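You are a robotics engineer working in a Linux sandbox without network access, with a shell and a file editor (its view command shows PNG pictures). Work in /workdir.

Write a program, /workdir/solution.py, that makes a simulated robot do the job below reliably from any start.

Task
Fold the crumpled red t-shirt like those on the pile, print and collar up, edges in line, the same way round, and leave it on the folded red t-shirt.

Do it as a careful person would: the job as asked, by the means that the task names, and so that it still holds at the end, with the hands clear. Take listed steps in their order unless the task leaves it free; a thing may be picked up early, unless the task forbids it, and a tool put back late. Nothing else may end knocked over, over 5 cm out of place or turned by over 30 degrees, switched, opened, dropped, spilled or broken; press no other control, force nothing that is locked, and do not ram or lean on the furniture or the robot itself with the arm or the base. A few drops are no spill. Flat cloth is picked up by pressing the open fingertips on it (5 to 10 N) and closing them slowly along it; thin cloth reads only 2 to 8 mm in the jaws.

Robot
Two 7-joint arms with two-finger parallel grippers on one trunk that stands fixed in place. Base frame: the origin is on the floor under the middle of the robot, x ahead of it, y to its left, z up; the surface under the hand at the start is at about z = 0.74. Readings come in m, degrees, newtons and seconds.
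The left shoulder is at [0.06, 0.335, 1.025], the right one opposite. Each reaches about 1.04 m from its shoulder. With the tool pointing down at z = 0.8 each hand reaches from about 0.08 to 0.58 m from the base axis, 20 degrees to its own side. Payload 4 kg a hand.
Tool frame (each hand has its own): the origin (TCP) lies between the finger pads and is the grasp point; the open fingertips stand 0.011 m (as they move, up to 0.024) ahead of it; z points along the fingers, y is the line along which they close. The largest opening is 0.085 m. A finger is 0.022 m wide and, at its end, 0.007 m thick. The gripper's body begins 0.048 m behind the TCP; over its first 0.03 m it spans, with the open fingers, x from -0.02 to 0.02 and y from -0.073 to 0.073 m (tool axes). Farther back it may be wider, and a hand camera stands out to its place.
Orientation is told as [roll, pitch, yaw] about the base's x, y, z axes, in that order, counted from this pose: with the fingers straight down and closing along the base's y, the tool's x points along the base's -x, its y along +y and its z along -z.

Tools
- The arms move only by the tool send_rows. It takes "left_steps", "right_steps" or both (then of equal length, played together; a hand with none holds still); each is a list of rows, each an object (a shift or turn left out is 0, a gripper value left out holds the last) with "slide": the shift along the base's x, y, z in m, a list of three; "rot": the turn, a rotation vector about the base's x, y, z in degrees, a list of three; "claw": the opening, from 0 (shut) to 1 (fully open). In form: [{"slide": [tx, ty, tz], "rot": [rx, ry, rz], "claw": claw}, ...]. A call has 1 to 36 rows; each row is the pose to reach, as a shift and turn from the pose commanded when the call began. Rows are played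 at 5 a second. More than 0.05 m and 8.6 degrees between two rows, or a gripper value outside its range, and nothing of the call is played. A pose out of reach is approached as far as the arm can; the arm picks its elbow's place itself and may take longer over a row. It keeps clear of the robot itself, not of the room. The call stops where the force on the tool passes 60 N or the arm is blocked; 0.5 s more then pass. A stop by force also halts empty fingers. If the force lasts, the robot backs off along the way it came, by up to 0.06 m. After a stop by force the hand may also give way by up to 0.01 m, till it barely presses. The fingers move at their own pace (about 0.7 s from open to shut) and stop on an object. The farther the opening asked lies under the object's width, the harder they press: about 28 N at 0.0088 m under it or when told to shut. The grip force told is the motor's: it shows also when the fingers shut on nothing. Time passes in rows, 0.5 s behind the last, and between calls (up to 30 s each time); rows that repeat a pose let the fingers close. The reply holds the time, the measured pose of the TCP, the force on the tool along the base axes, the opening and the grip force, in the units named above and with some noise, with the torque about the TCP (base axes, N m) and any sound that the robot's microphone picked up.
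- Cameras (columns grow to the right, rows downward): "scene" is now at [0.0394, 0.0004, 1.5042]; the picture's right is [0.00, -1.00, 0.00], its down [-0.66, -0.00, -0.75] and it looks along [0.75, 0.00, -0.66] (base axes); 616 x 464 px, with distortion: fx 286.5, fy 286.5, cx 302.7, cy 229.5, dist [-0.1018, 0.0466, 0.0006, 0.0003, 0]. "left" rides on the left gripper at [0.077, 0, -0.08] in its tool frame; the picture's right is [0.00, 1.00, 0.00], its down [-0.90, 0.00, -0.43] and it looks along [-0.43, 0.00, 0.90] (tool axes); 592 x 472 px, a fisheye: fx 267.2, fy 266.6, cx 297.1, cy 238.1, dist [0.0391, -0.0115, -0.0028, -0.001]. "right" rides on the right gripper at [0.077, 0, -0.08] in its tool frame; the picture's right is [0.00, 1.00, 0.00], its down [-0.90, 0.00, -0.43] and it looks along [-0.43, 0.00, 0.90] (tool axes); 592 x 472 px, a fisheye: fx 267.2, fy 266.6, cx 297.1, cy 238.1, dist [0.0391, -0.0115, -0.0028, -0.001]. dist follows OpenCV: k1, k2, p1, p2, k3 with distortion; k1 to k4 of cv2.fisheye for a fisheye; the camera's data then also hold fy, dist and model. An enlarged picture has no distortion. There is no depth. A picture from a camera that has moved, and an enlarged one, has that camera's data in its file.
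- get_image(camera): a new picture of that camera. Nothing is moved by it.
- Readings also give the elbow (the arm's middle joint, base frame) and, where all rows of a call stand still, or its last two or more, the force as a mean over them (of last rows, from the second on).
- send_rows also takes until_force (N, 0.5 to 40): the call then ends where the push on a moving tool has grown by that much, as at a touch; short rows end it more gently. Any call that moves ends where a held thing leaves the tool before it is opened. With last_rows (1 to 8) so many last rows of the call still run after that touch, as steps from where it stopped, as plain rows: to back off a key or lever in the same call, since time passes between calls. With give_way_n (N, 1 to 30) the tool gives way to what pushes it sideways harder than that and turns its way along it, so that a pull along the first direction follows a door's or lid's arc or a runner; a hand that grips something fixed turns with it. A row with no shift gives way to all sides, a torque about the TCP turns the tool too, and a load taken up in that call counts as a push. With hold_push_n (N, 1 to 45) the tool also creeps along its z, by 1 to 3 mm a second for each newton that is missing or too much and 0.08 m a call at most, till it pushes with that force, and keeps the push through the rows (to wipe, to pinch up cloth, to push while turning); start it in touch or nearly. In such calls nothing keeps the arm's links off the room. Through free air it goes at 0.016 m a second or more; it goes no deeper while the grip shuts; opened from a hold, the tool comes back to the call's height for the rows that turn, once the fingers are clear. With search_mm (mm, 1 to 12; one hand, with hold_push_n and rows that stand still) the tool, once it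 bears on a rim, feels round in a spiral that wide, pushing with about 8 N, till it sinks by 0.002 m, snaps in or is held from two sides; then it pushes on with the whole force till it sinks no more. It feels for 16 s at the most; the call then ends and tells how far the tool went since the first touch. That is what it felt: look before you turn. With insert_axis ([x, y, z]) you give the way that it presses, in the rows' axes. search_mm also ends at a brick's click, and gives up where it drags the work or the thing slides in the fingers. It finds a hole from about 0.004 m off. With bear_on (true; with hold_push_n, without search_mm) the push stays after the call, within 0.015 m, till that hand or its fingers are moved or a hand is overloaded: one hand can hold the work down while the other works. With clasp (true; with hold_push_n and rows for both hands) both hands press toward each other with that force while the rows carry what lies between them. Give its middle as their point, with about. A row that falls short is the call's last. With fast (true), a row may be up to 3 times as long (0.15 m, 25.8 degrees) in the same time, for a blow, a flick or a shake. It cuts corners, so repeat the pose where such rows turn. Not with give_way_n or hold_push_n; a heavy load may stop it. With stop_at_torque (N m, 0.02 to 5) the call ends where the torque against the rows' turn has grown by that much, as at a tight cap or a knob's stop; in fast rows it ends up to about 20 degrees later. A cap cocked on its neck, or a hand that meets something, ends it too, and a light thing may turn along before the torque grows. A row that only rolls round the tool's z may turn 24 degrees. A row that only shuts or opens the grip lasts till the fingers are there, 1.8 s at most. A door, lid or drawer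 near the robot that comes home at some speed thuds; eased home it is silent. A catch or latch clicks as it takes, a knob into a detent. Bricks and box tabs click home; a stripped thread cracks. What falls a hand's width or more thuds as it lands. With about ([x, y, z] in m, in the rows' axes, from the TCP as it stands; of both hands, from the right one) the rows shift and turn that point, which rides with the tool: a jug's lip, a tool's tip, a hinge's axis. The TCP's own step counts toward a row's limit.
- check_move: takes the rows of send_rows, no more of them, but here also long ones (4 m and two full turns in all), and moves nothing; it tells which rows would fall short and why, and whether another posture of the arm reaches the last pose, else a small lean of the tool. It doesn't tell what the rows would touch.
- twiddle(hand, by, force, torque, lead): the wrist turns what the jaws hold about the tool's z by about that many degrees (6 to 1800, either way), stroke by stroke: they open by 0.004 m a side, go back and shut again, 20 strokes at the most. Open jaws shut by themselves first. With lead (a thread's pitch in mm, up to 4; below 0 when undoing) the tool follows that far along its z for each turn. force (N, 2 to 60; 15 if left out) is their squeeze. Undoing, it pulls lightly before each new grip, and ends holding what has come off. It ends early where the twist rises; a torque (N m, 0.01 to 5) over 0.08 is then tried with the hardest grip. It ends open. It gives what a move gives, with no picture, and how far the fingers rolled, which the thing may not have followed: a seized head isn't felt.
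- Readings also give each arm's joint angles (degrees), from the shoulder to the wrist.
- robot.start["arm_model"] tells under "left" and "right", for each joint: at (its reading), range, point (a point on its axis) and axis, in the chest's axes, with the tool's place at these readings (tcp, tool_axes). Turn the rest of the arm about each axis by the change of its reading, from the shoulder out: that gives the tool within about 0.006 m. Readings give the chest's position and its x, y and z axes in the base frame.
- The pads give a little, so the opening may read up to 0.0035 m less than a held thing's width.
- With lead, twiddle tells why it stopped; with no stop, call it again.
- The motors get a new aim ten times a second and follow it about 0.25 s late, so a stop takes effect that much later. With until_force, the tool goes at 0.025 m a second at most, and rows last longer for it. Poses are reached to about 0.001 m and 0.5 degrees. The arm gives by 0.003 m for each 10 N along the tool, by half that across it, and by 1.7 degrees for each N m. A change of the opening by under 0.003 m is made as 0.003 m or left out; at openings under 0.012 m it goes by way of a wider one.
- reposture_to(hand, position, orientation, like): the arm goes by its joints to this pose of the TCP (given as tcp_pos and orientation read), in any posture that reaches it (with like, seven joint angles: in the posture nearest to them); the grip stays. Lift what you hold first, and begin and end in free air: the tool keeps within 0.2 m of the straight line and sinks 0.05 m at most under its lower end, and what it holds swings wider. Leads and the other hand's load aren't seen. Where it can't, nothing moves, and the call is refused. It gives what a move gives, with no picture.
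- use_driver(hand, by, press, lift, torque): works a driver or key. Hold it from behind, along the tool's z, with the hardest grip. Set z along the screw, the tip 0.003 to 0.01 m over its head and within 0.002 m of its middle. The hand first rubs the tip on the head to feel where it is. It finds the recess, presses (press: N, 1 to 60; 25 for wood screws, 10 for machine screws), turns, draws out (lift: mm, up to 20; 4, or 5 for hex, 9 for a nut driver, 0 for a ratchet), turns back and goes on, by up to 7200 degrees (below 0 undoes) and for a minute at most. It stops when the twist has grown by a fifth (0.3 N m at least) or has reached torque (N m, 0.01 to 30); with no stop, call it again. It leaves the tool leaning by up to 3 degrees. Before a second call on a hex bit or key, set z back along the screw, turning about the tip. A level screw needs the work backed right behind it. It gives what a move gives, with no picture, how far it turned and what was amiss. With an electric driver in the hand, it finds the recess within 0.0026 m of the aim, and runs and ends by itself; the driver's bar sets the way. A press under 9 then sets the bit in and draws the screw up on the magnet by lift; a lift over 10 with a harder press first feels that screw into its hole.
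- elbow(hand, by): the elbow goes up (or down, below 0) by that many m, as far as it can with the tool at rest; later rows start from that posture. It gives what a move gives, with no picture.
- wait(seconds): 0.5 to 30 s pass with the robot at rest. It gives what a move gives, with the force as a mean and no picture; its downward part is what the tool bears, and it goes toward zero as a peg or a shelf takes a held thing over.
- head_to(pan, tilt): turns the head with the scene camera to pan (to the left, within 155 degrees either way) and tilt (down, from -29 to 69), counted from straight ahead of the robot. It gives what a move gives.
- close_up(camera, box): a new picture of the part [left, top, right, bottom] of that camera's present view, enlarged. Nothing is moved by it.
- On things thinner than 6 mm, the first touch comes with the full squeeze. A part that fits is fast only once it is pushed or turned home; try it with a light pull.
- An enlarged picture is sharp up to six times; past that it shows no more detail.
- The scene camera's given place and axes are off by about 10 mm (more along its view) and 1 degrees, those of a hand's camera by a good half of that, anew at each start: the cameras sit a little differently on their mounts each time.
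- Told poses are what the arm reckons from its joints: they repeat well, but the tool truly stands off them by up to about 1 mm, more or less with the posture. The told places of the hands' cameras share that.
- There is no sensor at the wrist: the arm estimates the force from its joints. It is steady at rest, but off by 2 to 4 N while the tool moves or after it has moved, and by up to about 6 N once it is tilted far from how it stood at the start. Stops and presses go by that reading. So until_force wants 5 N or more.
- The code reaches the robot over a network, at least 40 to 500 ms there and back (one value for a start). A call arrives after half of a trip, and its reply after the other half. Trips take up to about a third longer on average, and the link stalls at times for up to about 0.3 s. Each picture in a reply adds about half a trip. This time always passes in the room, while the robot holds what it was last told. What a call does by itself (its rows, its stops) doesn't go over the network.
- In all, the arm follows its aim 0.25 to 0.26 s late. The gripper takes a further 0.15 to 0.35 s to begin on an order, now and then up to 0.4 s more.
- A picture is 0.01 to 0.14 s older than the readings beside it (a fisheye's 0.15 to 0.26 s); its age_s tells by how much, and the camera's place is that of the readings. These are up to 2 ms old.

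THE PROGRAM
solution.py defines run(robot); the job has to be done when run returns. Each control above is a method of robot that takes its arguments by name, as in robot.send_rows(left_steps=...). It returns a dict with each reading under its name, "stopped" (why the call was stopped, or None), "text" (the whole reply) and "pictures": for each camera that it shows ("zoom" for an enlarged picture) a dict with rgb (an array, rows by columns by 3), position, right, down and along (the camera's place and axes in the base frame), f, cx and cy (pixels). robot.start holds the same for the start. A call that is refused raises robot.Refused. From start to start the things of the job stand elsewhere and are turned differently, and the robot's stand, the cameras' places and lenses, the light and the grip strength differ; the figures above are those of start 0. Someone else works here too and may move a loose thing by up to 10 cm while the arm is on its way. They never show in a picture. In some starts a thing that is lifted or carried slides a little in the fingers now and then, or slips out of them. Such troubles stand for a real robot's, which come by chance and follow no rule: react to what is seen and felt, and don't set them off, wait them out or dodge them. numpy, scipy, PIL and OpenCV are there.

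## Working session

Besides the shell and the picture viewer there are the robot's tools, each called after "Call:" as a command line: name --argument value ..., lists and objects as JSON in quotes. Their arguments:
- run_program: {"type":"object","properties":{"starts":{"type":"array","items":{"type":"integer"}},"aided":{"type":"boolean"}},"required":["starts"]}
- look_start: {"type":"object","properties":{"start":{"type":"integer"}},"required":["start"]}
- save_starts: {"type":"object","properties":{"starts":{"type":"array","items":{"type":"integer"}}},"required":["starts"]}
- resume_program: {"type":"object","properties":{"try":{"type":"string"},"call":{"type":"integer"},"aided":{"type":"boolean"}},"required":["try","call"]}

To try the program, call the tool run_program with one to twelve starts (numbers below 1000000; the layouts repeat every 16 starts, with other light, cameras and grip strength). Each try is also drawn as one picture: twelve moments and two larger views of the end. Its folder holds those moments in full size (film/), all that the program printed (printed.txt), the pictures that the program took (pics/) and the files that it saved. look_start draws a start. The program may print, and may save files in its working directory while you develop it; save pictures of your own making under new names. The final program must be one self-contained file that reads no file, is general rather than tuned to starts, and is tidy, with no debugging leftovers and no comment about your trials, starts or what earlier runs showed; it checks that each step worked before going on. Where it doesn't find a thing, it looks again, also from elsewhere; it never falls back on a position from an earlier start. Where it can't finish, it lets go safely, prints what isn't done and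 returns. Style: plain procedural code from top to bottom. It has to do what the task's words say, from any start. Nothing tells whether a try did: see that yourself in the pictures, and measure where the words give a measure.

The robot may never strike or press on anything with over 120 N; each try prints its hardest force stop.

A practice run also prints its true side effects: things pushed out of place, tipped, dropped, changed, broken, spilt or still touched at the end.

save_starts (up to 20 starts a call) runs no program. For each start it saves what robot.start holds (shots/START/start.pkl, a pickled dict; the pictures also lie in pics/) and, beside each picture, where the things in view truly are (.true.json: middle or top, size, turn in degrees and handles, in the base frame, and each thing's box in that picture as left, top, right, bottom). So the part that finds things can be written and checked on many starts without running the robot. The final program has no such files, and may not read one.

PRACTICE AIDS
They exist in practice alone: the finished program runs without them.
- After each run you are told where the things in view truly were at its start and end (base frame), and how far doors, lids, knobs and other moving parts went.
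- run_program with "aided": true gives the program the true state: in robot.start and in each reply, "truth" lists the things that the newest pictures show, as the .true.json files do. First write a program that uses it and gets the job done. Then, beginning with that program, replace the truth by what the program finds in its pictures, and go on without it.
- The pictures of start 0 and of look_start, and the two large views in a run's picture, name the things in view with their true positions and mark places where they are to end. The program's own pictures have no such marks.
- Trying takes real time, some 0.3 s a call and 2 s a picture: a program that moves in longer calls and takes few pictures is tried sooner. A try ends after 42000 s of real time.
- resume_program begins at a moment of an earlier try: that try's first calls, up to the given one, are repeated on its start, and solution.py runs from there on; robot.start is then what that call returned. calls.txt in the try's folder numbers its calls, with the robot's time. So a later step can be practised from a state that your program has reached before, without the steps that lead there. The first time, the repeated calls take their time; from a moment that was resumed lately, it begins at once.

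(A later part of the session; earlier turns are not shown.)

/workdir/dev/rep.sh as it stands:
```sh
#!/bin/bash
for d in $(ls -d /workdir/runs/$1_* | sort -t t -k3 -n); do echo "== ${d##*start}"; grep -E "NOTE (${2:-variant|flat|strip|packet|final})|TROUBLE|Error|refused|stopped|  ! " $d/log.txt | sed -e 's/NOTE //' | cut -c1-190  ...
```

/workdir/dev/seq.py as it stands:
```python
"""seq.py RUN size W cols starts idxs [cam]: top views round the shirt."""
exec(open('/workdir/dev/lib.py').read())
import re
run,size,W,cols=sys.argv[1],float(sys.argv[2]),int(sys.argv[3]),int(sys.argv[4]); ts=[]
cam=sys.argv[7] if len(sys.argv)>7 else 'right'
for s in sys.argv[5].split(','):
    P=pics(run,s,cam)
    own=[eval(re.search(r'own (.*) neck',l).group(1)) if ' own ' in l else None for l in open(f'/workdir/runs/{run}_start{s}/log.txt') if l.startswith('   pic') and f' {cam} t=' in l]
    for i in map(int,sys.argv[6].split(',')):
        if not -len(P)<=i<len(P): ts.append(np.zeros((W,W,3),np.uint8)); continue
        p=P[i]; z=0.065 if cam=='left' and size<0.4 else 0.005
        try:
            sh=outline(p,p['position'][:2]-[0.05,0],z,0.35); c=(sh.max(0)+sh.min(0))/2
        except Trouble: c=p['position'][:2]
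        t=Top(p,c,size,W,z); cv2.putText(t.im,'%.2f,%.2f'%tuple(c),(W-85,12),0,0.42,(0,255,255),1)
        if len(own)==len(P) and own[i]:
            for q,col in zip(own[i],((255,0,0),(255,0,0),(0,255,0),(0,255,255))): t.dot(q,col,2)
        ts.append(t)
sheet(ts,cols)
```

View /tmp/m.png

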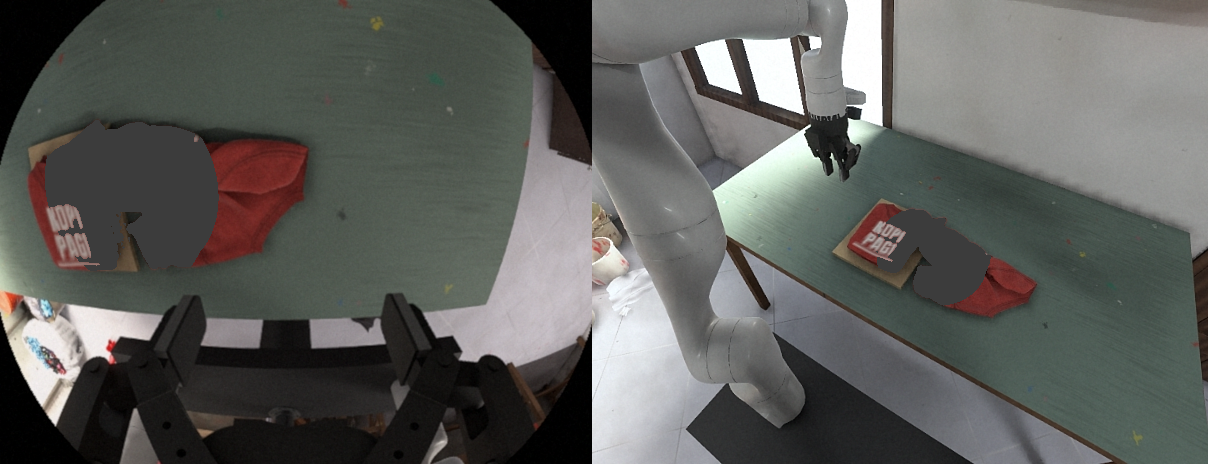

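Call:
run_program --starts '[112,113,114,115,116,117,120,121,124,125,126,127]'

```text
start 112: the program ran to its end; ended at 333 s after 101 calls; force stops 0; side effects: none; picture: runs/030_start112/film.png
truly, at the start (base frame, m): red pile top [0.666, 0.37, 0.794], turned -90.0 degrees; red t-shirt middle [0.627, -0.26, 0.766], its own corners (two of the hem, then the upper outer ends) [[0.62, -0.277, 0.741], [0.679, -0.247, 0.741], [0.717, -0.228, 0.745], [0.55, -0.321, 0.741]], the middle of its top edge [0.742, -0.267, 0.741], 24% lying open; folded red t-shirt middle [0.661, 0.365, 0.783], turned -89.0 degrees; folded red t-shirt middle [0.671, 0.369, 0.762], turned -91.0 degrees; shirt board middle [0.666, 0.37, 0.746], turned -90.0 degrees
truly, at the end (base frame, m): red pile top [0.666, 0.37, 0.794], turned -90.0 degrees; red t-shirt middle [0.585, -0.049, 0.752], its own corners (two of the hem, then the upper outer ends) [[0.531, -0.142, 0.744], [0.635, -0.261, 0.742], [0.611, -0.173, 0.741], [0.57, 0.13, 0.757]], the middle of its top edge [0.564, 0.065, 0.742], 45% lying open; folded red t-shirt middle [0.661, 0.365, 0.783], turned -89.0 degrees; folded red t-shirt middle [0.671, 0.369, 0.762], turned -91.0 degrees; shirt board middle [0.666, 0.37, 0.746], turned -90.0 degrees
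trying again: the shirt slipped
CRASH RuntimeError('time cap')

start 113: the program ran to its end; ended at 217 s after 87 calls; force stops 0; side effects: none; picture: runs/030_start113/film.png
truly, at the start (base frame, m): red pile top [0.516, 0.32, 0.794], turned -90.0 degrees; red t-shirt middle [0.579, -0.314, 0.766], its own corners (two of the hem, then the upper outer ends) [[0.578, -0.333, 0.741], [0.622, -0.283, 0.741], [0.65, -0.251, 0.745], [0.529, -0.399, 0.741]], the middle of its top edge [0.688, -0.278, 0.741], 24% lying open; folded red t-shirt middle [0.511, 0.315, 0.783], turned -89.0 degrees; folded red t-shirt middle [0.521, 0.319, 0.762], turned -91.0 degrees; shirt board middle [0.516, 0.32, 0.746], turned -90.0 degrees
truly, at the end (base frame, m): red pile top [0.516, 0.32, 0.794], turned -90.0 degrees; red t-shirt middle [0.497, 0.312, 0.808], its own corners (two of the hem, then the upper outer ends) [[0.585, 0.375, 0.798], [0.572, 0.289, 0.802], [0.514, 0.282, 0.81], [0.517, 0.305, 0.798]], the middle of its top edge [0.615, 0.303, 0.795], 28% lying open; folded red t-shirt middle [0.511, 0.315, 0.783], turned -89.0 degrees; folded red t-shirt middle [0.521, 0.319, 0.762], turned -91.0 degrees; shirt board middle [0.516, 0.32, 0.746], turned -90.0 degrees
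the shirt lies folded on the pile

start 114: the program ran to its end; ended at 197 s after 80 calls; force stops 0; side effects: none; picture: runs/030_start114/film.png
truly, at the start (base frame, m): red pile top [0.516, 0.32, 0.794], turned -90.0 degrees; red t-shirt middle [0.544, -0.339, 0.766], its own corners (two of the hem, then the upper outer ends) [[0.545, -0.358, 0.741], [0.583, -0.303, 0.741], [0.606, -0.268, 0.745], [0.505, -0.43, 0.741]], the middle of its top edge [0.648, -0.29, 0.741], 24% lying open; folded red t-shirt middle [0.511, 0.316, 0.783], turned -89.0 degrees; folded red t-shirt middle [0.521, 0.32, 0.762], turned -91.0 degrees; shirt board middle [0.516, 0.32, 0.746], turned -90.0 degrees
truly, at the end (base frame, m): red pile top [0.516, 0.32, 0.794], turned -90.0 degrees; red t-shirt middle [0.502, 0.315, 0.808], its own corners (two of the hem, then the upper outer ends) [[0.602, 0.344, 0.802], [0.575, 0.288, 0.813], [0.521, 0.29, 0.803], [0.53, 0.355, 0.804]], the middle of its top edge [0.616, 0.305, 0.795], 26% lying open; folded red t-shirt middle [0.511, 0.316, 0.783], turned -89.0 degrees; folded red t-shirt middle [0.521, 0.32, 0.762], turned -91.0 degrees; shirt board middle [0.516, 0.32, 0.746], turned -90.0 degrees
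the shirt lies folded on the pile

start 115: the program ran to its end; ended at 212 s after 84 calls; force stops 0; side effects: none; picture: runs/030_start115/film.png
truly, at the start (base frame, m): red pile top [0.516, 0.32, 0.794], turned -90.0 degrees; red t-shirt middle [0.516, -0.38, 0.766], its own corners (two of the hem, then the upper outer ends) [[0.506, -0.396, 0.741], [0.569, -0.373, 0.741], [0.609, -0.359, 0.745], [0.432, -0.431, 0.741]], the middle of its top edge [0.629, -0.401, 0.741], 24% lying open; folded red t-shirt middle [0.511, 0.316, 0.783], turned -89.0 degrees; folded red t-shirt middle [0.521, 0.32, 0.762], turned -91.0 degrees; shirt board middle [0.516, 0.32, 0.746], turned -90.0 degrees
truly, at the end (base frame, m): red pile top [0.516, 0.32, 0.794], turned -90.0 degrees; red t-shirt middle [0.507, 0.319, 0.808], its own corners (two of the hem, then the upper outer ends) [[0.602, 0.364, 0.802], [0.601, 0.275, 0.8], [0.564, 0.282, 0.808], [0.479, 0.356, 0.803]], the middle of its top edge [0.616, 0.334, 0.803], 25% lying open; folded red t-shirt middle [0.511, 0.316, 0.783], turned -89.0 degrees; folded red t-shirt middle [0.521, 0.32, 0.762], turned -91.0 degrees; shirt board middle [0.516, 0.32, 0.746], turned -90.0 degrees
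the shirt lies folded on the pile

start 116: the program ran to its end; ended at 199 s after 81 calls; force stops 0; side effects: none; picture: runs/030_start116/film.png
truly, at the start (base frame, m): red pile top [0.565, 0.364, 0.794], turned -92.0 degrees; red t-shirt middle [0.601, -0.26, 0.766], its own corners (two of the hem, then the upper outer ends) [[0.597, -0.279, 0.741], [0.649, -0.237, 0.741], [0.682, -0.21, 0.745], [0.538, -0.336, 0.741]], the middle of its top edge [0.715, -0.244, 0.741], 24% lying open; folded red t-shirt middle [0.56, 0.36, 0.783], turned -90.0 degrees; folded red t-shirt middle [0.57, 0.362, 0.762], turned -93.0 degrees; shirt board middle [0.565, 0.364, 0.746], turned -92.0 degrees
truly, at the end (base frame, m): red pile top [0.565, 0.364, 0.794], turned -91.0 degrees; red t-shirt middle [0.559, 0.359, 0.808], its own corners (two of the hem, then the upper outer ends) [[0.663, 0.423, 0.803], [0.638, 0.307, 0.804], [0.579, 0.327, 0.808], [0.62, 0.379, 0.8]], the middle of its top edge [0.667, 0.345, 0.795], 27% lying open; folded red t-shirt middle [0.559, 0.36, 0.783], turned -90.0 degrees; folded red t-shirt middle [0.57, 0.362, 0.762], turned -93.0 degrees; shirt board middle [0.565, 0.364, 0.746], turned -92.0 degrees
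the shirt lies folded on the pile

start 117: the program ran to its end; ended at 188 s after 76 calls; force stops 0; side effects: none; picture: runs/030_start117/film.png
truly, at the start (base frame, m): red pile top [0.516, 0.52, 0.794], turned -90.0 degrees; red t-shirt middle [0.533, -0.163, 0.766], its own corners (two of the hem, then the upper outer ends) [[0.531, -0.182, 0.741], [0.578, -0.135, 0.741], [0.608, -0.104, 0.745], [0.479, -0.246, 0.741]], the middle of its top edge [0.644, -0.134, 0.741], 24% lying open; folded red t-shirt middle [0.511, 0.515, 0.783], turned -89.0 degrees; folded red t-shirt middle [0.521, 0.519, 0.762], turned -91.0 degrees; shirt board middle [0.516, 0.52, 0.746], turned -90.0 degrees
truly, at the end (base frame, m): red pile top [0.516, 0.52, 0.794], turned -90.0 degrees; red t-shirt middle [0.504, 0.523, 0.809], its own corners (two of the hem, then the upper outer ends) [[0.603, 0.588, 0.799], [0.563, 0.454, 0.803], [0.536, 0.5, 0.805], [0.526, 0.543, 0.8]], the middle of its top edge [0.612, 0.524, 0.795], 27% lying open; folded red t-shirt middle [0.511, 0.515, 0.783], turned -89.0 degrees; folded red t-shirt middle [0.521, 0.519, 0.762], turned -91.0 degrees; shirt board middle [0.516, 0.52, 0.746], turned -90.0 degrees
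the shirt lies folded on the pile

start 120: the program ran to its end; ended at 189 s after 80 calls; force stops 0; side effects: none; picture: runs/030_start120/film.png
truly, at the start (base frame, m): red pile top [0.615, 0.34, 0.794], turned -98.0 degrees; red t-shirt middle [0.588, -0.369, 0.766], its own corners (two of the hem, then the upper outer ends) [[0.582, -0.387, 0.741], [0.639, -0.352, 0.741], [0.674, -0.33, 0.745], [0.516, -0.437, 0.741]], the middle of its top edge [0.703, -0.367, 0.741], 24% lying open; folded red t-shirt middle [0.609, 0.337, 0.783], turned -97.0 degrees; folded red t-shirt middle [0.619, 0.333, 0.762], turned -99.0 degrees; shirt board middle [0.615, 0.34, 0.746], turned -98.0 degrees
truly, at the end (base frame, m): red pile top [0.615, 0.34, 0.794], turned -98.0 degrees; red t-shirt middle [0.601, 0.34, 0.81], its own corners (two of the hem, then the upper outer ends) [[0.695, 0.377, 0.8], [0.667, 0.292, 0.804], [0.634, 0.322, 0.818], [0.616, 0.385, 0.807]], the middle of its top edge [0.708, 0.324, 0.795], 26% lying open; folded red t-shirt middle [0.609, 0.337, 0.783], turned -97.0 degrees; folded red t-shirt middle [0.619, 0.333, 0.762], turned -99.0 degrees; shirt board middle [0.615, 0.34, 0.746], turned -98.0 degrees
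the shirt lies folded on the pile

start 121: the program ran to its end; ended at 213 s after 86 calls; force stops 0; side effects: none; picture: runs/030_start121/film.png
truly, at the start (base frame, m): red pile top [0.515, 0.288, 0.794], turned -93.0 degrees; red t-shirt middle [0.527, -0.272, 0.766], its own corners (two of the hem, then the upper outer ends) [[0.524, -0.29, 0.741], [0.575, -0.247, 0.741], [0.607, -0.22, 0.745], [0.466, -0.349, 0.741]], the middle of its top edge [0.641, -0.252, 0.741], 24% lying open; folded red t-shirt middle [0.51, 0.284, 0.783], turned -92.0 degrees; folded red t-shirt middle [0.52, 0.285, 0.762], turned -94.0 degrees; shirt board middle [0.515, 0.288, 0.746], turned -93.0 degrees
truly, at the end (base frame, m): red pile top [0.515, 0.288, 0.794], turned -93.0 degrees; red t-shirt middle [0.512, 0.281, 0.807], its own corners (two of the hem, then the upper outer ends) [[0.595, 0.344, 0.799], [0.604, 0.233, 0.797], [0.543, 0.217, 0.81], [0.553, 0.318, 0.802]], the middle of its top edge [0.624, 0.273, 0.793], 28% lying open; folded red t-shirt middle [0.51, 0.284, 0.783], turned -92.0 degrees; folded red t-shirt middle [0.52, 0.285, 0.762], turned -95.0 degrees; shirt board middle [0.515, 0.288, 0.746], turned -93.0 degrees
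the shirt lies folded on the pile

start 124: the program ran to its end; ended at 221 s after 82 calls; force stops 0; side effects: none; picture: runs/030_start124/film.png
truly, at the start (base frame, m): red pile top [0.466, 0.37, 0.794], turned -90.0 degrees; red t-shirt middle [0.49, -0.259, 0.766], its own corners (two of the hem, then the upper outer ends) [[0.485, -0.277, 0.741], [0.54, -0.24, 0.741], [0.575, -0.216, 0.745], [0.42, -0.328, 0.741]], the middle of its top edge [0.605, -0.253, 0.741], 24% lying open; folded red t-shirt middle [0.461, 0.365, 0.783], turned -89.0 degrees; folded red t-shirt middle [0.471, 0.37, 0.762], turned -91.0 degrees; shirt board middle [0.466, 0.37, 0.746], turned -90.0 degrees
truly, at the end (base frame, m): red pile top [0.466, 0.37, 0.794], turned -90.0 degrees; red t-shirt middle [0.454, 0.36, 0.809], its own corners (two of the hem, then the upper outer ends) [[0.56, 0.397, 0.803], [0.542, 0.302, 0.801], [0.459, 0.345, 0.81], [0.448, 0.383, 0.802]], the middle of its top edge [0.56, 0.355, 0.8], 25% lying open; folded red t-shirt middle [0.461, 0.366, 0.783], turned -89.0 degrees; folded red t-shirt middle [0.471, 0.37, 0.762], turned -91.0 degrees; shirt board middle [0.466, 0.37, 0.746], turned -90.0 degrees
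the shirt lies folded on the pile

start 125: the program ran to its end; ended at 195 s after 83 calls; force stops 0; side effects: none; picture: runs/030_start125/film.png
truly, at the start (base frame, m): red pile top [0.516, 0.52, 0.794], turned -90.0 degrees; red t-shirt middle [0.534, -0.149, 0.766], its own corners (two of the hem, then the upper outer ends) [[0.534, -0.168, 0.741], [0.577, -0.117, 0.741], [0.604, -0.085, 0.745], [0.486, -0.235, 0.741]], the middle of its top edge [0.643, -0.111, 0.741], 24% lying open; folded red t-shirt middle [0.511, 0.516, 0.783], turned -89.0 degrees; folded red t-shirt middle [0.521, 0.52, 0.762], turned -91.0 degrees; shirt board middle [0.516, 0.52, 0.746], turned -90.0 degrees
truly, at the end (base frame, m): red pile top [0.515, 0.52, 0.794], turned -90.0 degrees; red t-shirt middle [0.503, 0.52, 0.807], its own corners (two of the hem, then the upper outer ends) [[0.598, 0.566, 0.801], [0.597, 0.466, 0.801], [0.522, 0.509, 0.798], [0.537, 0.583, 0.808]], the middle of its top edge [0.612, 0.524, 0.795], 27% lying open; folded red t-shirt middle [0.51, 0.516, 0.783], turned -89.0 degrees; folded red t-shirt middle [0.521, 0.52, 0.762], turned -91.0 degrees; shirt board middle [0.516, 0.52, 0.746], turned -90.0 degrees
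the shirt lies folded on the pile

start 126: the program ran to its end; ended at 221 s after 88 calls; force stops 0; side effects: none; picture: runs/030_start126/film.png
truly, at the start (base frame, m): red pile top [0.516, 0.292, 0.794], turned -95.0 degrees; red t-shirt middle [0.548, -0.3, 0.766], its own corners (two of the hem, then the upper outer ends) [[0.544, -0.318, 0.741], [0.596, -0.277, 0.741], [0.629, -0.251, 0.745], [0.484, -0.375, 0.741]], the middle of its top edge [0.662, -0.285, 0.741], 24% lying open; folded red t-shirt middle [0.51, 0.288, 0.783], turned -94.0 degrees; folded red t-shirt middle [0.52, 0.287, 0.762], turned -97.0 degrees; shirt board middle [0.516, 0.292, 0.746], turned -95.0 degrees
truly, at the end (base frame, m): red pile top [0.515, 0.292, 0.794], turned -95.0 degrees; red t-shirt middle [0.503, 0.285, 0.807], its own corners (two of the hem, then the upper outer ends) [[0.609, 0.325, 0.805], [0.609, 0.233, 0.801], [0.515, 0.28, 0.803], [0.504, 0.327, 0.806]], the middle of its top edge [0.609, 0.266, 0.798], 27% lying open; folded red t-shirt middle [0.51, 0.288, 0.783], turned -94.0 degrees; folded red t-shirt middle [0.52, 0.287, 0.762], turned -97.0 degrees; shirt board middle [0.516, 0.292, 0.746], turned -95.0 degrees
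the shirt lies folded on the pile

start 127: the program ran to its end; ended at 190 s after 78 calls; force stops 0; side effects: none; picture: runs/030_start127/film.png
truly, at the start (base frame, m): red pile top [0.516, 0.42, 0.794], turned -90.0 degrees; red t-shirt middle [0.502, -0.209, 0.766], its own corners (two of the hem, then the upper outer ends) [[0.493, -0.225, 0.741], [0.555, -0.2, 0.741], [0.594, -0.183, 0.745], [0.42, -0.264, 0.741]], the middle of its top edge [0.616, -0.224, 0.741], 24% lying open; folded red t-shirt middle [0.511, 0.416, 0.783], turned -89.0 degrees; folded red t-shirt middle [0.521, 0.42, 0.762], turned -91.0 degrees; shirt board middle [0.516, 0.42, 0.746], turned -90.0 degrees
truly, at the end (base frame, m): red pile top [0.516, 0.42, 0.794], turned -90.0 degrees; red t-shirt middle [0.503, 0.415, 0.808], its own corners (two of the hem, then the upper outer ends) [[0.596, 0.461, 0.801], [0.594, 0.374, 0.804], [0.509, 0.402, 0.809], [0.51, 0.435, 0.802]], the middle of its top edge [0.612, 0.407, 0.795], 26% lying open; folded red t-shirt middle [0.511, 0.415, 0.783], turned -89.0 degrees; folded red t-shirt middle [0.521, 0.42, 0.762], turned -91.0 degrees; shirt board middle [0.516, 0.42, 0.746], turned -90.0 degrees
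the shirt lies folded on the pile
```

```bash
cd /workdir/dev; ./rep.sh 030 'variant|flat|packet|final' 12; python3 seq.py 030 0.32 330 6 113,114,115,116,117,120,121,124,125,126,127 -1 left
```

```text
== 112
variant {}
flat [0.458, -0.039] 179.836 [0.41, 0.406, 0.406] [0.311, 0.312, 0.316] [0.201, 0.189] area 0.127
TROUBLE missed hang<lay_flat
flat [0.459, -0.039] 179.874 [0.41, 0.406, 0.411] [0.31, 0.31, 0.301] [0.201, 0.189] area 0.126
flat [0.478, -0.04] 179.06 [0.394, 0.394, 0.403] [0.312, 0.312, 0.309] [0.205, 0.192] area 0.124
flat [0.488, -0.05] 179.793 [0.378, 0.377, 0.39] [0.314, 0.314, 0.057] [0.206, 0.193] area 0.12
flat [0.489, -0.05] 179.69 [0.377, 0.375, 0.4] [0.313, 0.31, 0.067] [0.206, 0.193] area 0.12
flat [0.493, -0.049] 177.366 [0.374, 0.372, 0.381] [0.31, 0.309, 0.071] [0.202, 0.192] area 0.118
[spread<lay_flat] t=226.7 real=3312 stopped in row 17 (left hand): the held thing left the tool; the commanded pose is now the | l 0.662 0.185 0.389 -90 8 -17 Fz=2.0 w=0.0000 q=1,38,-12,37,-
TROUBLE spread<lay_flat the shirt slipped
    raise RuntimeError('time cap')
RuntimeError: time cap
state ['draw'] wide True hem False collar False print 0.016 at pile False
== 113
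variant {}
flat [0.378, -0.12] -179.192 [0.411, 0.407, 0.404] [0.304, 0.305, 0.311] [0.2, 0.175] area 0.123
flat [0.381, -0.125] -178.284 [0.413, 0.409, 0.406] [0.305, 0.306, 0.308] [0.212, 0.188] area 0.126
packet [0.495, -0.117] 177.665 0.207 0.18
final [0.006, 0.013, 0.008, 0.009] print 0.192
state ['draw', 'spread', 'hang', 'hang'] wide True hem True collar True print 0.0 at pile False
== 114
variant {'hembite': 0.032}
flat [0.361, -0.098] -178.268 [0.425, 0.424, 0.417] [0.314, 0.313, 0.311] [0.202, 0.206] area 0.134
packet [0.488, -0.093] 176.524 0.204 0.175
final [0.006, 0.004, 0.001, 0.004] print 0.215
state ['draw', 'spread', 'hang'] wide True hem True collar True print 0.0 at pile False
== 115
variant {'hembite': 0.032}
flat [0.356, -0.101] 179.996 [0.429, 0.428, 0.431] [0.316, 0.316, 0.316] [0.198, 0.187] area 0.134
packet [0.462, -0.102] 178.204 0.21 0.181
final [0.008, 0.001, 0.007, -0.002] print 0.207
state ['draw', 'spread', 'hang'] wide True hem True collar True print 0.0 at pile False
== 116
variant {'hembite': 0.032}
flat [0.364, -0.027] 178.731 [0.42, 0.42, 0.422] [0.309, 0.31, 0.311] [0.193, 0.193] area 0.131
packet [0.476, -0.026] -179.785 0.212 0.171
final [0.014, 0.004, 0.001, 0.009] print 0.201
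state ['draw', 'spread', 'hang'] wide True hem True collar True print 0.0 at pile False
== 117
variant {}
flat [0.368, 0.039] 179.418 [0.42, 0.42, 0.422] [0.31, 0.311, 0.315] [0.202, 0.184] area 0.13
packet [0.464, 0.039] -176.584 0.211 0.181
final [0.005, 0.005, 0.012, -0.0] print 0.214
state ['draw', 'spread', 'hang'] wide True hem True collar True print 0.0 at pile False
== 120
variant {}
flat [0.406, -0.092] 179.224 [0.418, 0.418, 0.423] [0.313, 0.31, 0.309] [0.193, 0.191] area 0.129
packet [0.519, -0.088] 179.311 0.207 0.171
final [0.003, 0.005, 0.002, 0.0] print 0.216
state ['draw', 'spread', 'hang'] wide True hem True collar True print 0.0 at pile False
== 121
variant {'hembite': 0.032}
TROUBLE missed hang<lay_flat
flat [0.36, -0.139] -179.749 [0.429, 0.427, 0.426] [0.31, 0.313, 0.313] [0.186, 0.187] area 0.131
packet [0.472, -0.138] -175.763 0.207 0.181
final [0.008, -0.002, 0.014, 0.009] print 0.193
state ['draw', 'spread', 'hang'] wide True hem True collar True print 0.0 at pile False
== 124
variant {'hembite': 0.032}
flat [0.351, -0.043] 179.428 [0.435, 0.437, 0.44] [0.32, 0.318, 0.317] [0.203, 0.216] area 0.142
packet [0.471, -0.05] -178.371 0.212 0.175
final [0.004, -0.001, -0.004, 0.014] print 0.207
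state ['draw', 'spread', 'hang'] wide True hem True collar True print 0.0 at pile False
== 125
variant {}
flat [0.351, 0.082] 177.728 [0.435, 0.438, 0.439] [0.318, 0.317, 0.317] [0.184, 0.211] area 0.138
packet [0.472, 0.08] 178.629 0.213 0.183
final [0.004, 0.005, 0.007, 0.006] print 0.196
state ['draw', 'spread', 'hang'] wide True hem True collar True print 0.0 at pile False
== 126
variant {}
TROUBLE missed hang<lay_flat
flat [0.36, -0.123] 178.449 [0.424, 0.424, 0.427] [0.321, 0.32, 0.319] [0.201, 0.205] area 0.136
packet [0.47, -0.116] 175.778 0.212 0.179
final [0.004, 0.005, -0.0, 0.014] print 0.192
state ['draw', 'spread', 'hang'] wide True hem True collar True print 0.0 at pile False
== 127
variant {'hembite': 0.032}
flat [0.353, -0.015] 179.541 [0.436, 0.433, 0.436] [0.324, 0.32, 0.317] [0.213, 0.215] area 0.142
packet [0.462, -0.014] 176.501 0.208 0.178
final [0.004, 0.004, 0.008, 0.011] print 0.207
state ['draw', 'spread', 'hang'] wide True hem True collar True print 0.0 at pile False
```

View /tmp/m.png

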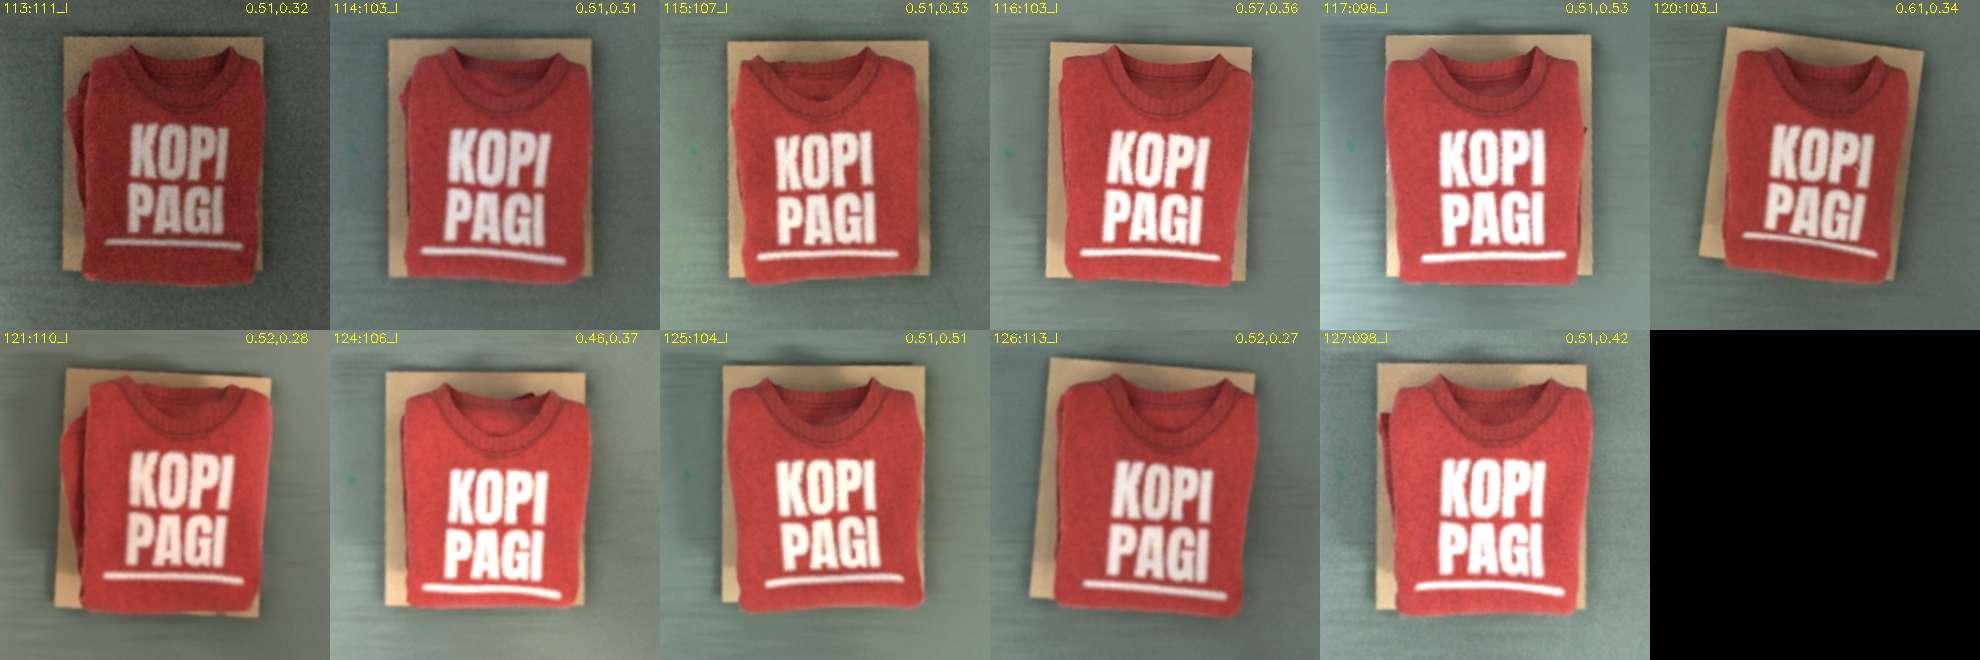

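```bash
cd /workdir/dev; grep -E 'hang|NOTE (hem|state|edge)' ../runs/030_start112/log.txt | grep -v '  pic' | sed -e 's/ q=[-0-9,]*//g' -e 's/real=[0-9]* //' | cut -c1-170 | head -34; python3 seq.py 030 0.56 330 6 112 3,4,5,6,7,8,9,10,11,12,13,14
```

```text
NOTE edge 0.416 place [0.431, -0.04]
NOTE state [] wide False hem False collar False print 0.0 at pile False
NOTE state ['draw'] wide True hem False collar False print 0.0 at pile False
NOTE state ['draw', 'spread'] wide True hem True collar False print 0.0 at pile False
NOTE hem [0.722, 0.124] [0.715, -0.172]
[pinch<pinch<hang<lay_flat] t=64.2  | l 0.718 0.110 0.081 89 2 -0 Fz=2.9 w=0.0315 | r 0.712 -0.159 0.082 89 0 -0 Fz=3.1 w=0.0312
[pinch<pinch<hang<lay_flat] t=67.0  | l 0.701 0.109 0.003 89 0 0 Fz=1.9 w=0.0042 | r 0.695 -0.156 0.003 88 0 -0 Fz=2.4 w=0.0042
[hang<lay_flat] t=71.5  | l 0.381 0.101 0.470 90 0 -20 Fz=2.0 w=0.0042 | r 0.381 -0.182 0.470 90 -0 20 Fz=1.8 w=0.0042
[carry_out<hang<lay_flat] t=77.7  | l 0.876 0.108 0.100 90 24 -22 Fz=2.0 w=0.0296 | r 0.877 -0.188 0.100 90 23 19 Fz=2.8 w=0.0300
NOTE state ['draw', 'spread', 'hang'] wide True hem True collar True print 0.0 at pile False
NOTE hem [0.866, 0.117] [0.864, -0.194]
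[pinch<pinch<hang<lay_flat] t=84.5  | l 0.861 0.108 0.087 -66 20 -37 Fz=1.9 w=0.0308 | r 0.860 -0.187 0.089 65 19 35 Fz=2.2 w=0.0315
[pinch<pinch<hang<lay_flat] t=88.0  | l 0.845 0.102 0.010 -65 17 -37 Fz=3.1 w=0.0000 | r 0.844 -0.180 0.010 64 16 34 Fz=0.6 w=0.0023
[pinch<pinch<hang<lay_flat] t=91.2  | l 0.869 0.102 0.102 -65 22 -38 Fz=1.0 w=0.0308 | r 0.867 -0.179 0.101 65 21 35 Fz=0.6 w=0.0315
TROUBLE missed hang<lay_flat
NOTE state ['draw', 'spread', 'hang'] wide True hem True collar True print 0.0 at pile False
NOTE hem [0.866, 0.113] [0.867, -0.18]
[pinch<pinch<hang<lay_flat] t=97.7  | l 0.856 0.104 0.080 -65 19 -36 Fz=3.9 w=0.0361 | r 0.858 -0.172 0.084 65 19 35 Fz=-0.7 w=0.0365
[pinch<pinch<hang<lay_flat] t=100.5  | l 0.841 0.097 0.008 -65 17 -35 Fz=6.2 w=0.0030 | r 0.842 -0.164 0.009 65 16 34 Fz=2.9 w=0.0049
[hang<lay_flat] t=106.2  | l 0.380 0.101 0.470 -90 0 -20 Fz=1.5 w=0.0030 | r 0.381 -0.182 0.470 90 -0 20 Fz=-0.8 w=0.0046
[carry_out<hang<lay_flat] t=112.3  | l 0.871 0.108 0.099 -90 23 -22 Fz=1.8 w=0.0300 | r 0.871 -0.189 0.099 90 23 19 Fz=1.1 w=0.0293
NOTE state ['draw', 'spread', 'hang', 'hang'] wide True hem True collar True print 0.0 at pile False
NOTE hem [0.861, 0.109] [0.865, -0.198]
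[pinch<pinch<hang<lay_flat] t=121.8  | l 0.857 0.100 0.089 -64 20 -34 Fz=4.7 w=0.0312 | r 0.861 -0.192 0.089 66 20 37 Fz=1.2 w=0.0315
[pinch<pinch<hang<lay_flat] t=124.5  | l 0.841 0.094 0.010 -64 16 -33 Fz=2.4 w=0.0030 | r 0.845 -0.183 0.009 66 16 37 Fz=1.5 w=0.0046
[hang<lay_flat] t=130.0  | l 0.381 0.101 0.470 -90 0 -20 Fz=2.5 w=0.0030 | r 0.381 -0.181 0.471 90 -0 20 Fz=0.2 w=0.0046
[carry_out<hang<lay_flat] t=136.7  | l 0.877 0.106 0.099 -90 24 -22 Fz=2.5 w=0.0300 | r 0.876 -0.189 0.100 90 22 19 Fz=-0.5 w=0.0296
NOTE state ['draw', 'spread', 'hang', 'hang', 'hang'] wide True hem True collar True print 0.0 at pile False
NOTE hem [0.853, 0.102] [0.856, -0.203]
[pinch<pinch<hang<lay_flat] t=143.1  | l 0.849 0.092 0.088 -65 18 -32 Fz=3.6 w=0.0312 | r 0.853 -0.199 0.089 66 18 34 Fz=1.4 w=0.0308
[pinch<pinch<hang<lay_flat] t=147.1  | l 0.834 0.087 0.009 -65 15 -31 Fz=0.8 w=0.0015 | r 0.836 -0.189 0.010 66 14 33 Fz=0.3 w=0.0034
[pinch<pinch<hang<lay_flat] t=150.4  | l 0.856 0.087 0.102 -64 20 -32 Fz=1.9 w=0.0304 | r 0.859 -0.188 0.103 66 19 34 Fz=1.1 w=0.0308
TROUBLE missed hang<lay_flat
NOTE state ['draw', 'spread', 'hang', 'hang', 'hang'] wide True hem True collar True print 0.0 at pile False
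```

View /tmp/m.png

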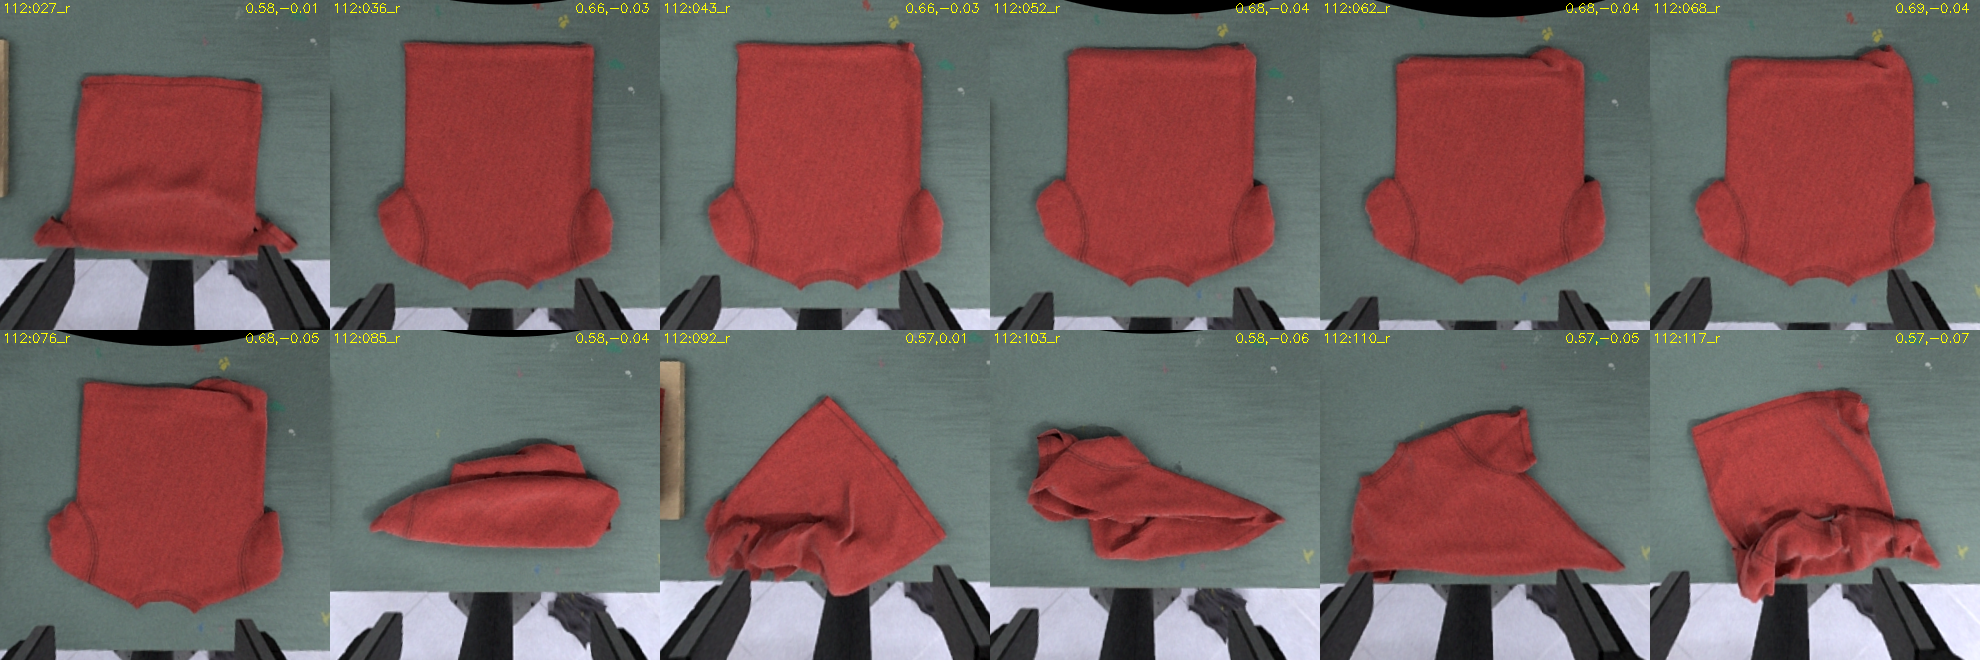

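```bash
cd /workdir/dev && python3 seq.py 030 0.5 330 6 113,121,127,114,115,116,117,120,124,125,126 -3; cp /tmp/m.png /tmp/m1.png; python3 seq.py 030 0.3 330 6 113,121,127,114,115,116,117,120,124,125,126 -1; cp /tmp/m.png /tmp/m2.png; for s in 113 121 127 114 115 116 117 120 124 125 126; do echo $s $(grep 'NOTE strip' ../runs/030_start$s/log.txt | cut -c12-) $(grep -E 'pinch<fold_hem' ../runs/030_start$s/log.txt | tail -1 | grep -oE 'w=[0-9.]+') $(grep -E 'pinch<deliver' ../runs/030_start$s/log.txt | tail -1 | grep -oE 'w=[0-9.]+'); done
```

```text
113 [0.39, -0.117] 178.282 [[0.074, -0.083], [0.076, -0.083], [0.077, -0.085], [0.077, -0.083], [0.081, -0.078]] w=0.0036 w=0.0023 w=0.0073 w=0.0081
121 [0.363, -0.14] -178.671 [[0.081, -0.095], [0.077, -0.088], [0.08, -0.088], [0.083, -0.085], [0.082, -0.079]] w=0.0020 w=0.0029 w=0.0076 w=0.0076
127 [0.359, -0.01] 175.473 [[0.083, -0.085], [0.084, -0.084], [0.084, -0.081], [0.088, -0.083], [0.087, -0.089]] w=0.0023 w=0.0048 w=0.0075 w=0.0081
114 [0.383, -0.083] 176.628 [[0.074, -0.088], [0.074, -0.09], [0.074, -0.091], [0.078, -0.087], [0.079, -0.075]] w=0.0039 w=0.0033 w=0.0087 w=0.0087
115 [0.359, -0.091] 176.372 [[0.08, -0.099], [0.078, -0.092], [0.079, -0.088], [0.084, -0.085], [0.077, -0.081]] w=0.0040 w=0.0036 w=0.0080 w=0.0072
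116 [0.37, -0.025] 179.205 [[0.084, -0.085], [0.081, -0.086], [0.081, -0.083], [0.083, -0.083], [0.083, -0.084]] w=0.0044 w=0.0023 w=0.0075 w=0.0085
117 [0.362, 0.037] -177.659 [[0.084, -0.089], [0.081, -0.088], [0.083, -0.085], [0.085, -0.086], [0.086, -0.086]] w=0.0043 w=0.0014 w=0.0086 w=0.0083
120 [0.415, -0.088] 178.753 [[0.076, -0.084], [0.076, -0.083], [0.075, -0.084], [0.075, -0.081], [0.073, -0.072]] w=0.0024 w=0.0035 w=0.0077 w=0.0077
124 [0.373, -0.057] -178.029 [[0.085, -0.084], [0.085, -0.085], [0.083, -0.082], [0.083, -0.082], [0.08, -0.08]] w=0.0027 w=0.0057 w=0.0084 w=0.0063
125 [0.36, 0.079] 179.816 [[0.088, -0.086], [0.086, -0.087], [0.086, -0.087], [0.085, -0.086], [0.083, -0.085]] w=0.0031 w=0.0020 w=0.0073 w=0.0081
126 [0.372, -0.114] 175.362 [[0.091, -0.085], [0.089, -0.082], [0.086, -0.082], [0.088, -0.083], [0.079, -0.082]] w=0.0037 w=0.0044 w=0.0078 w=0.0081
```

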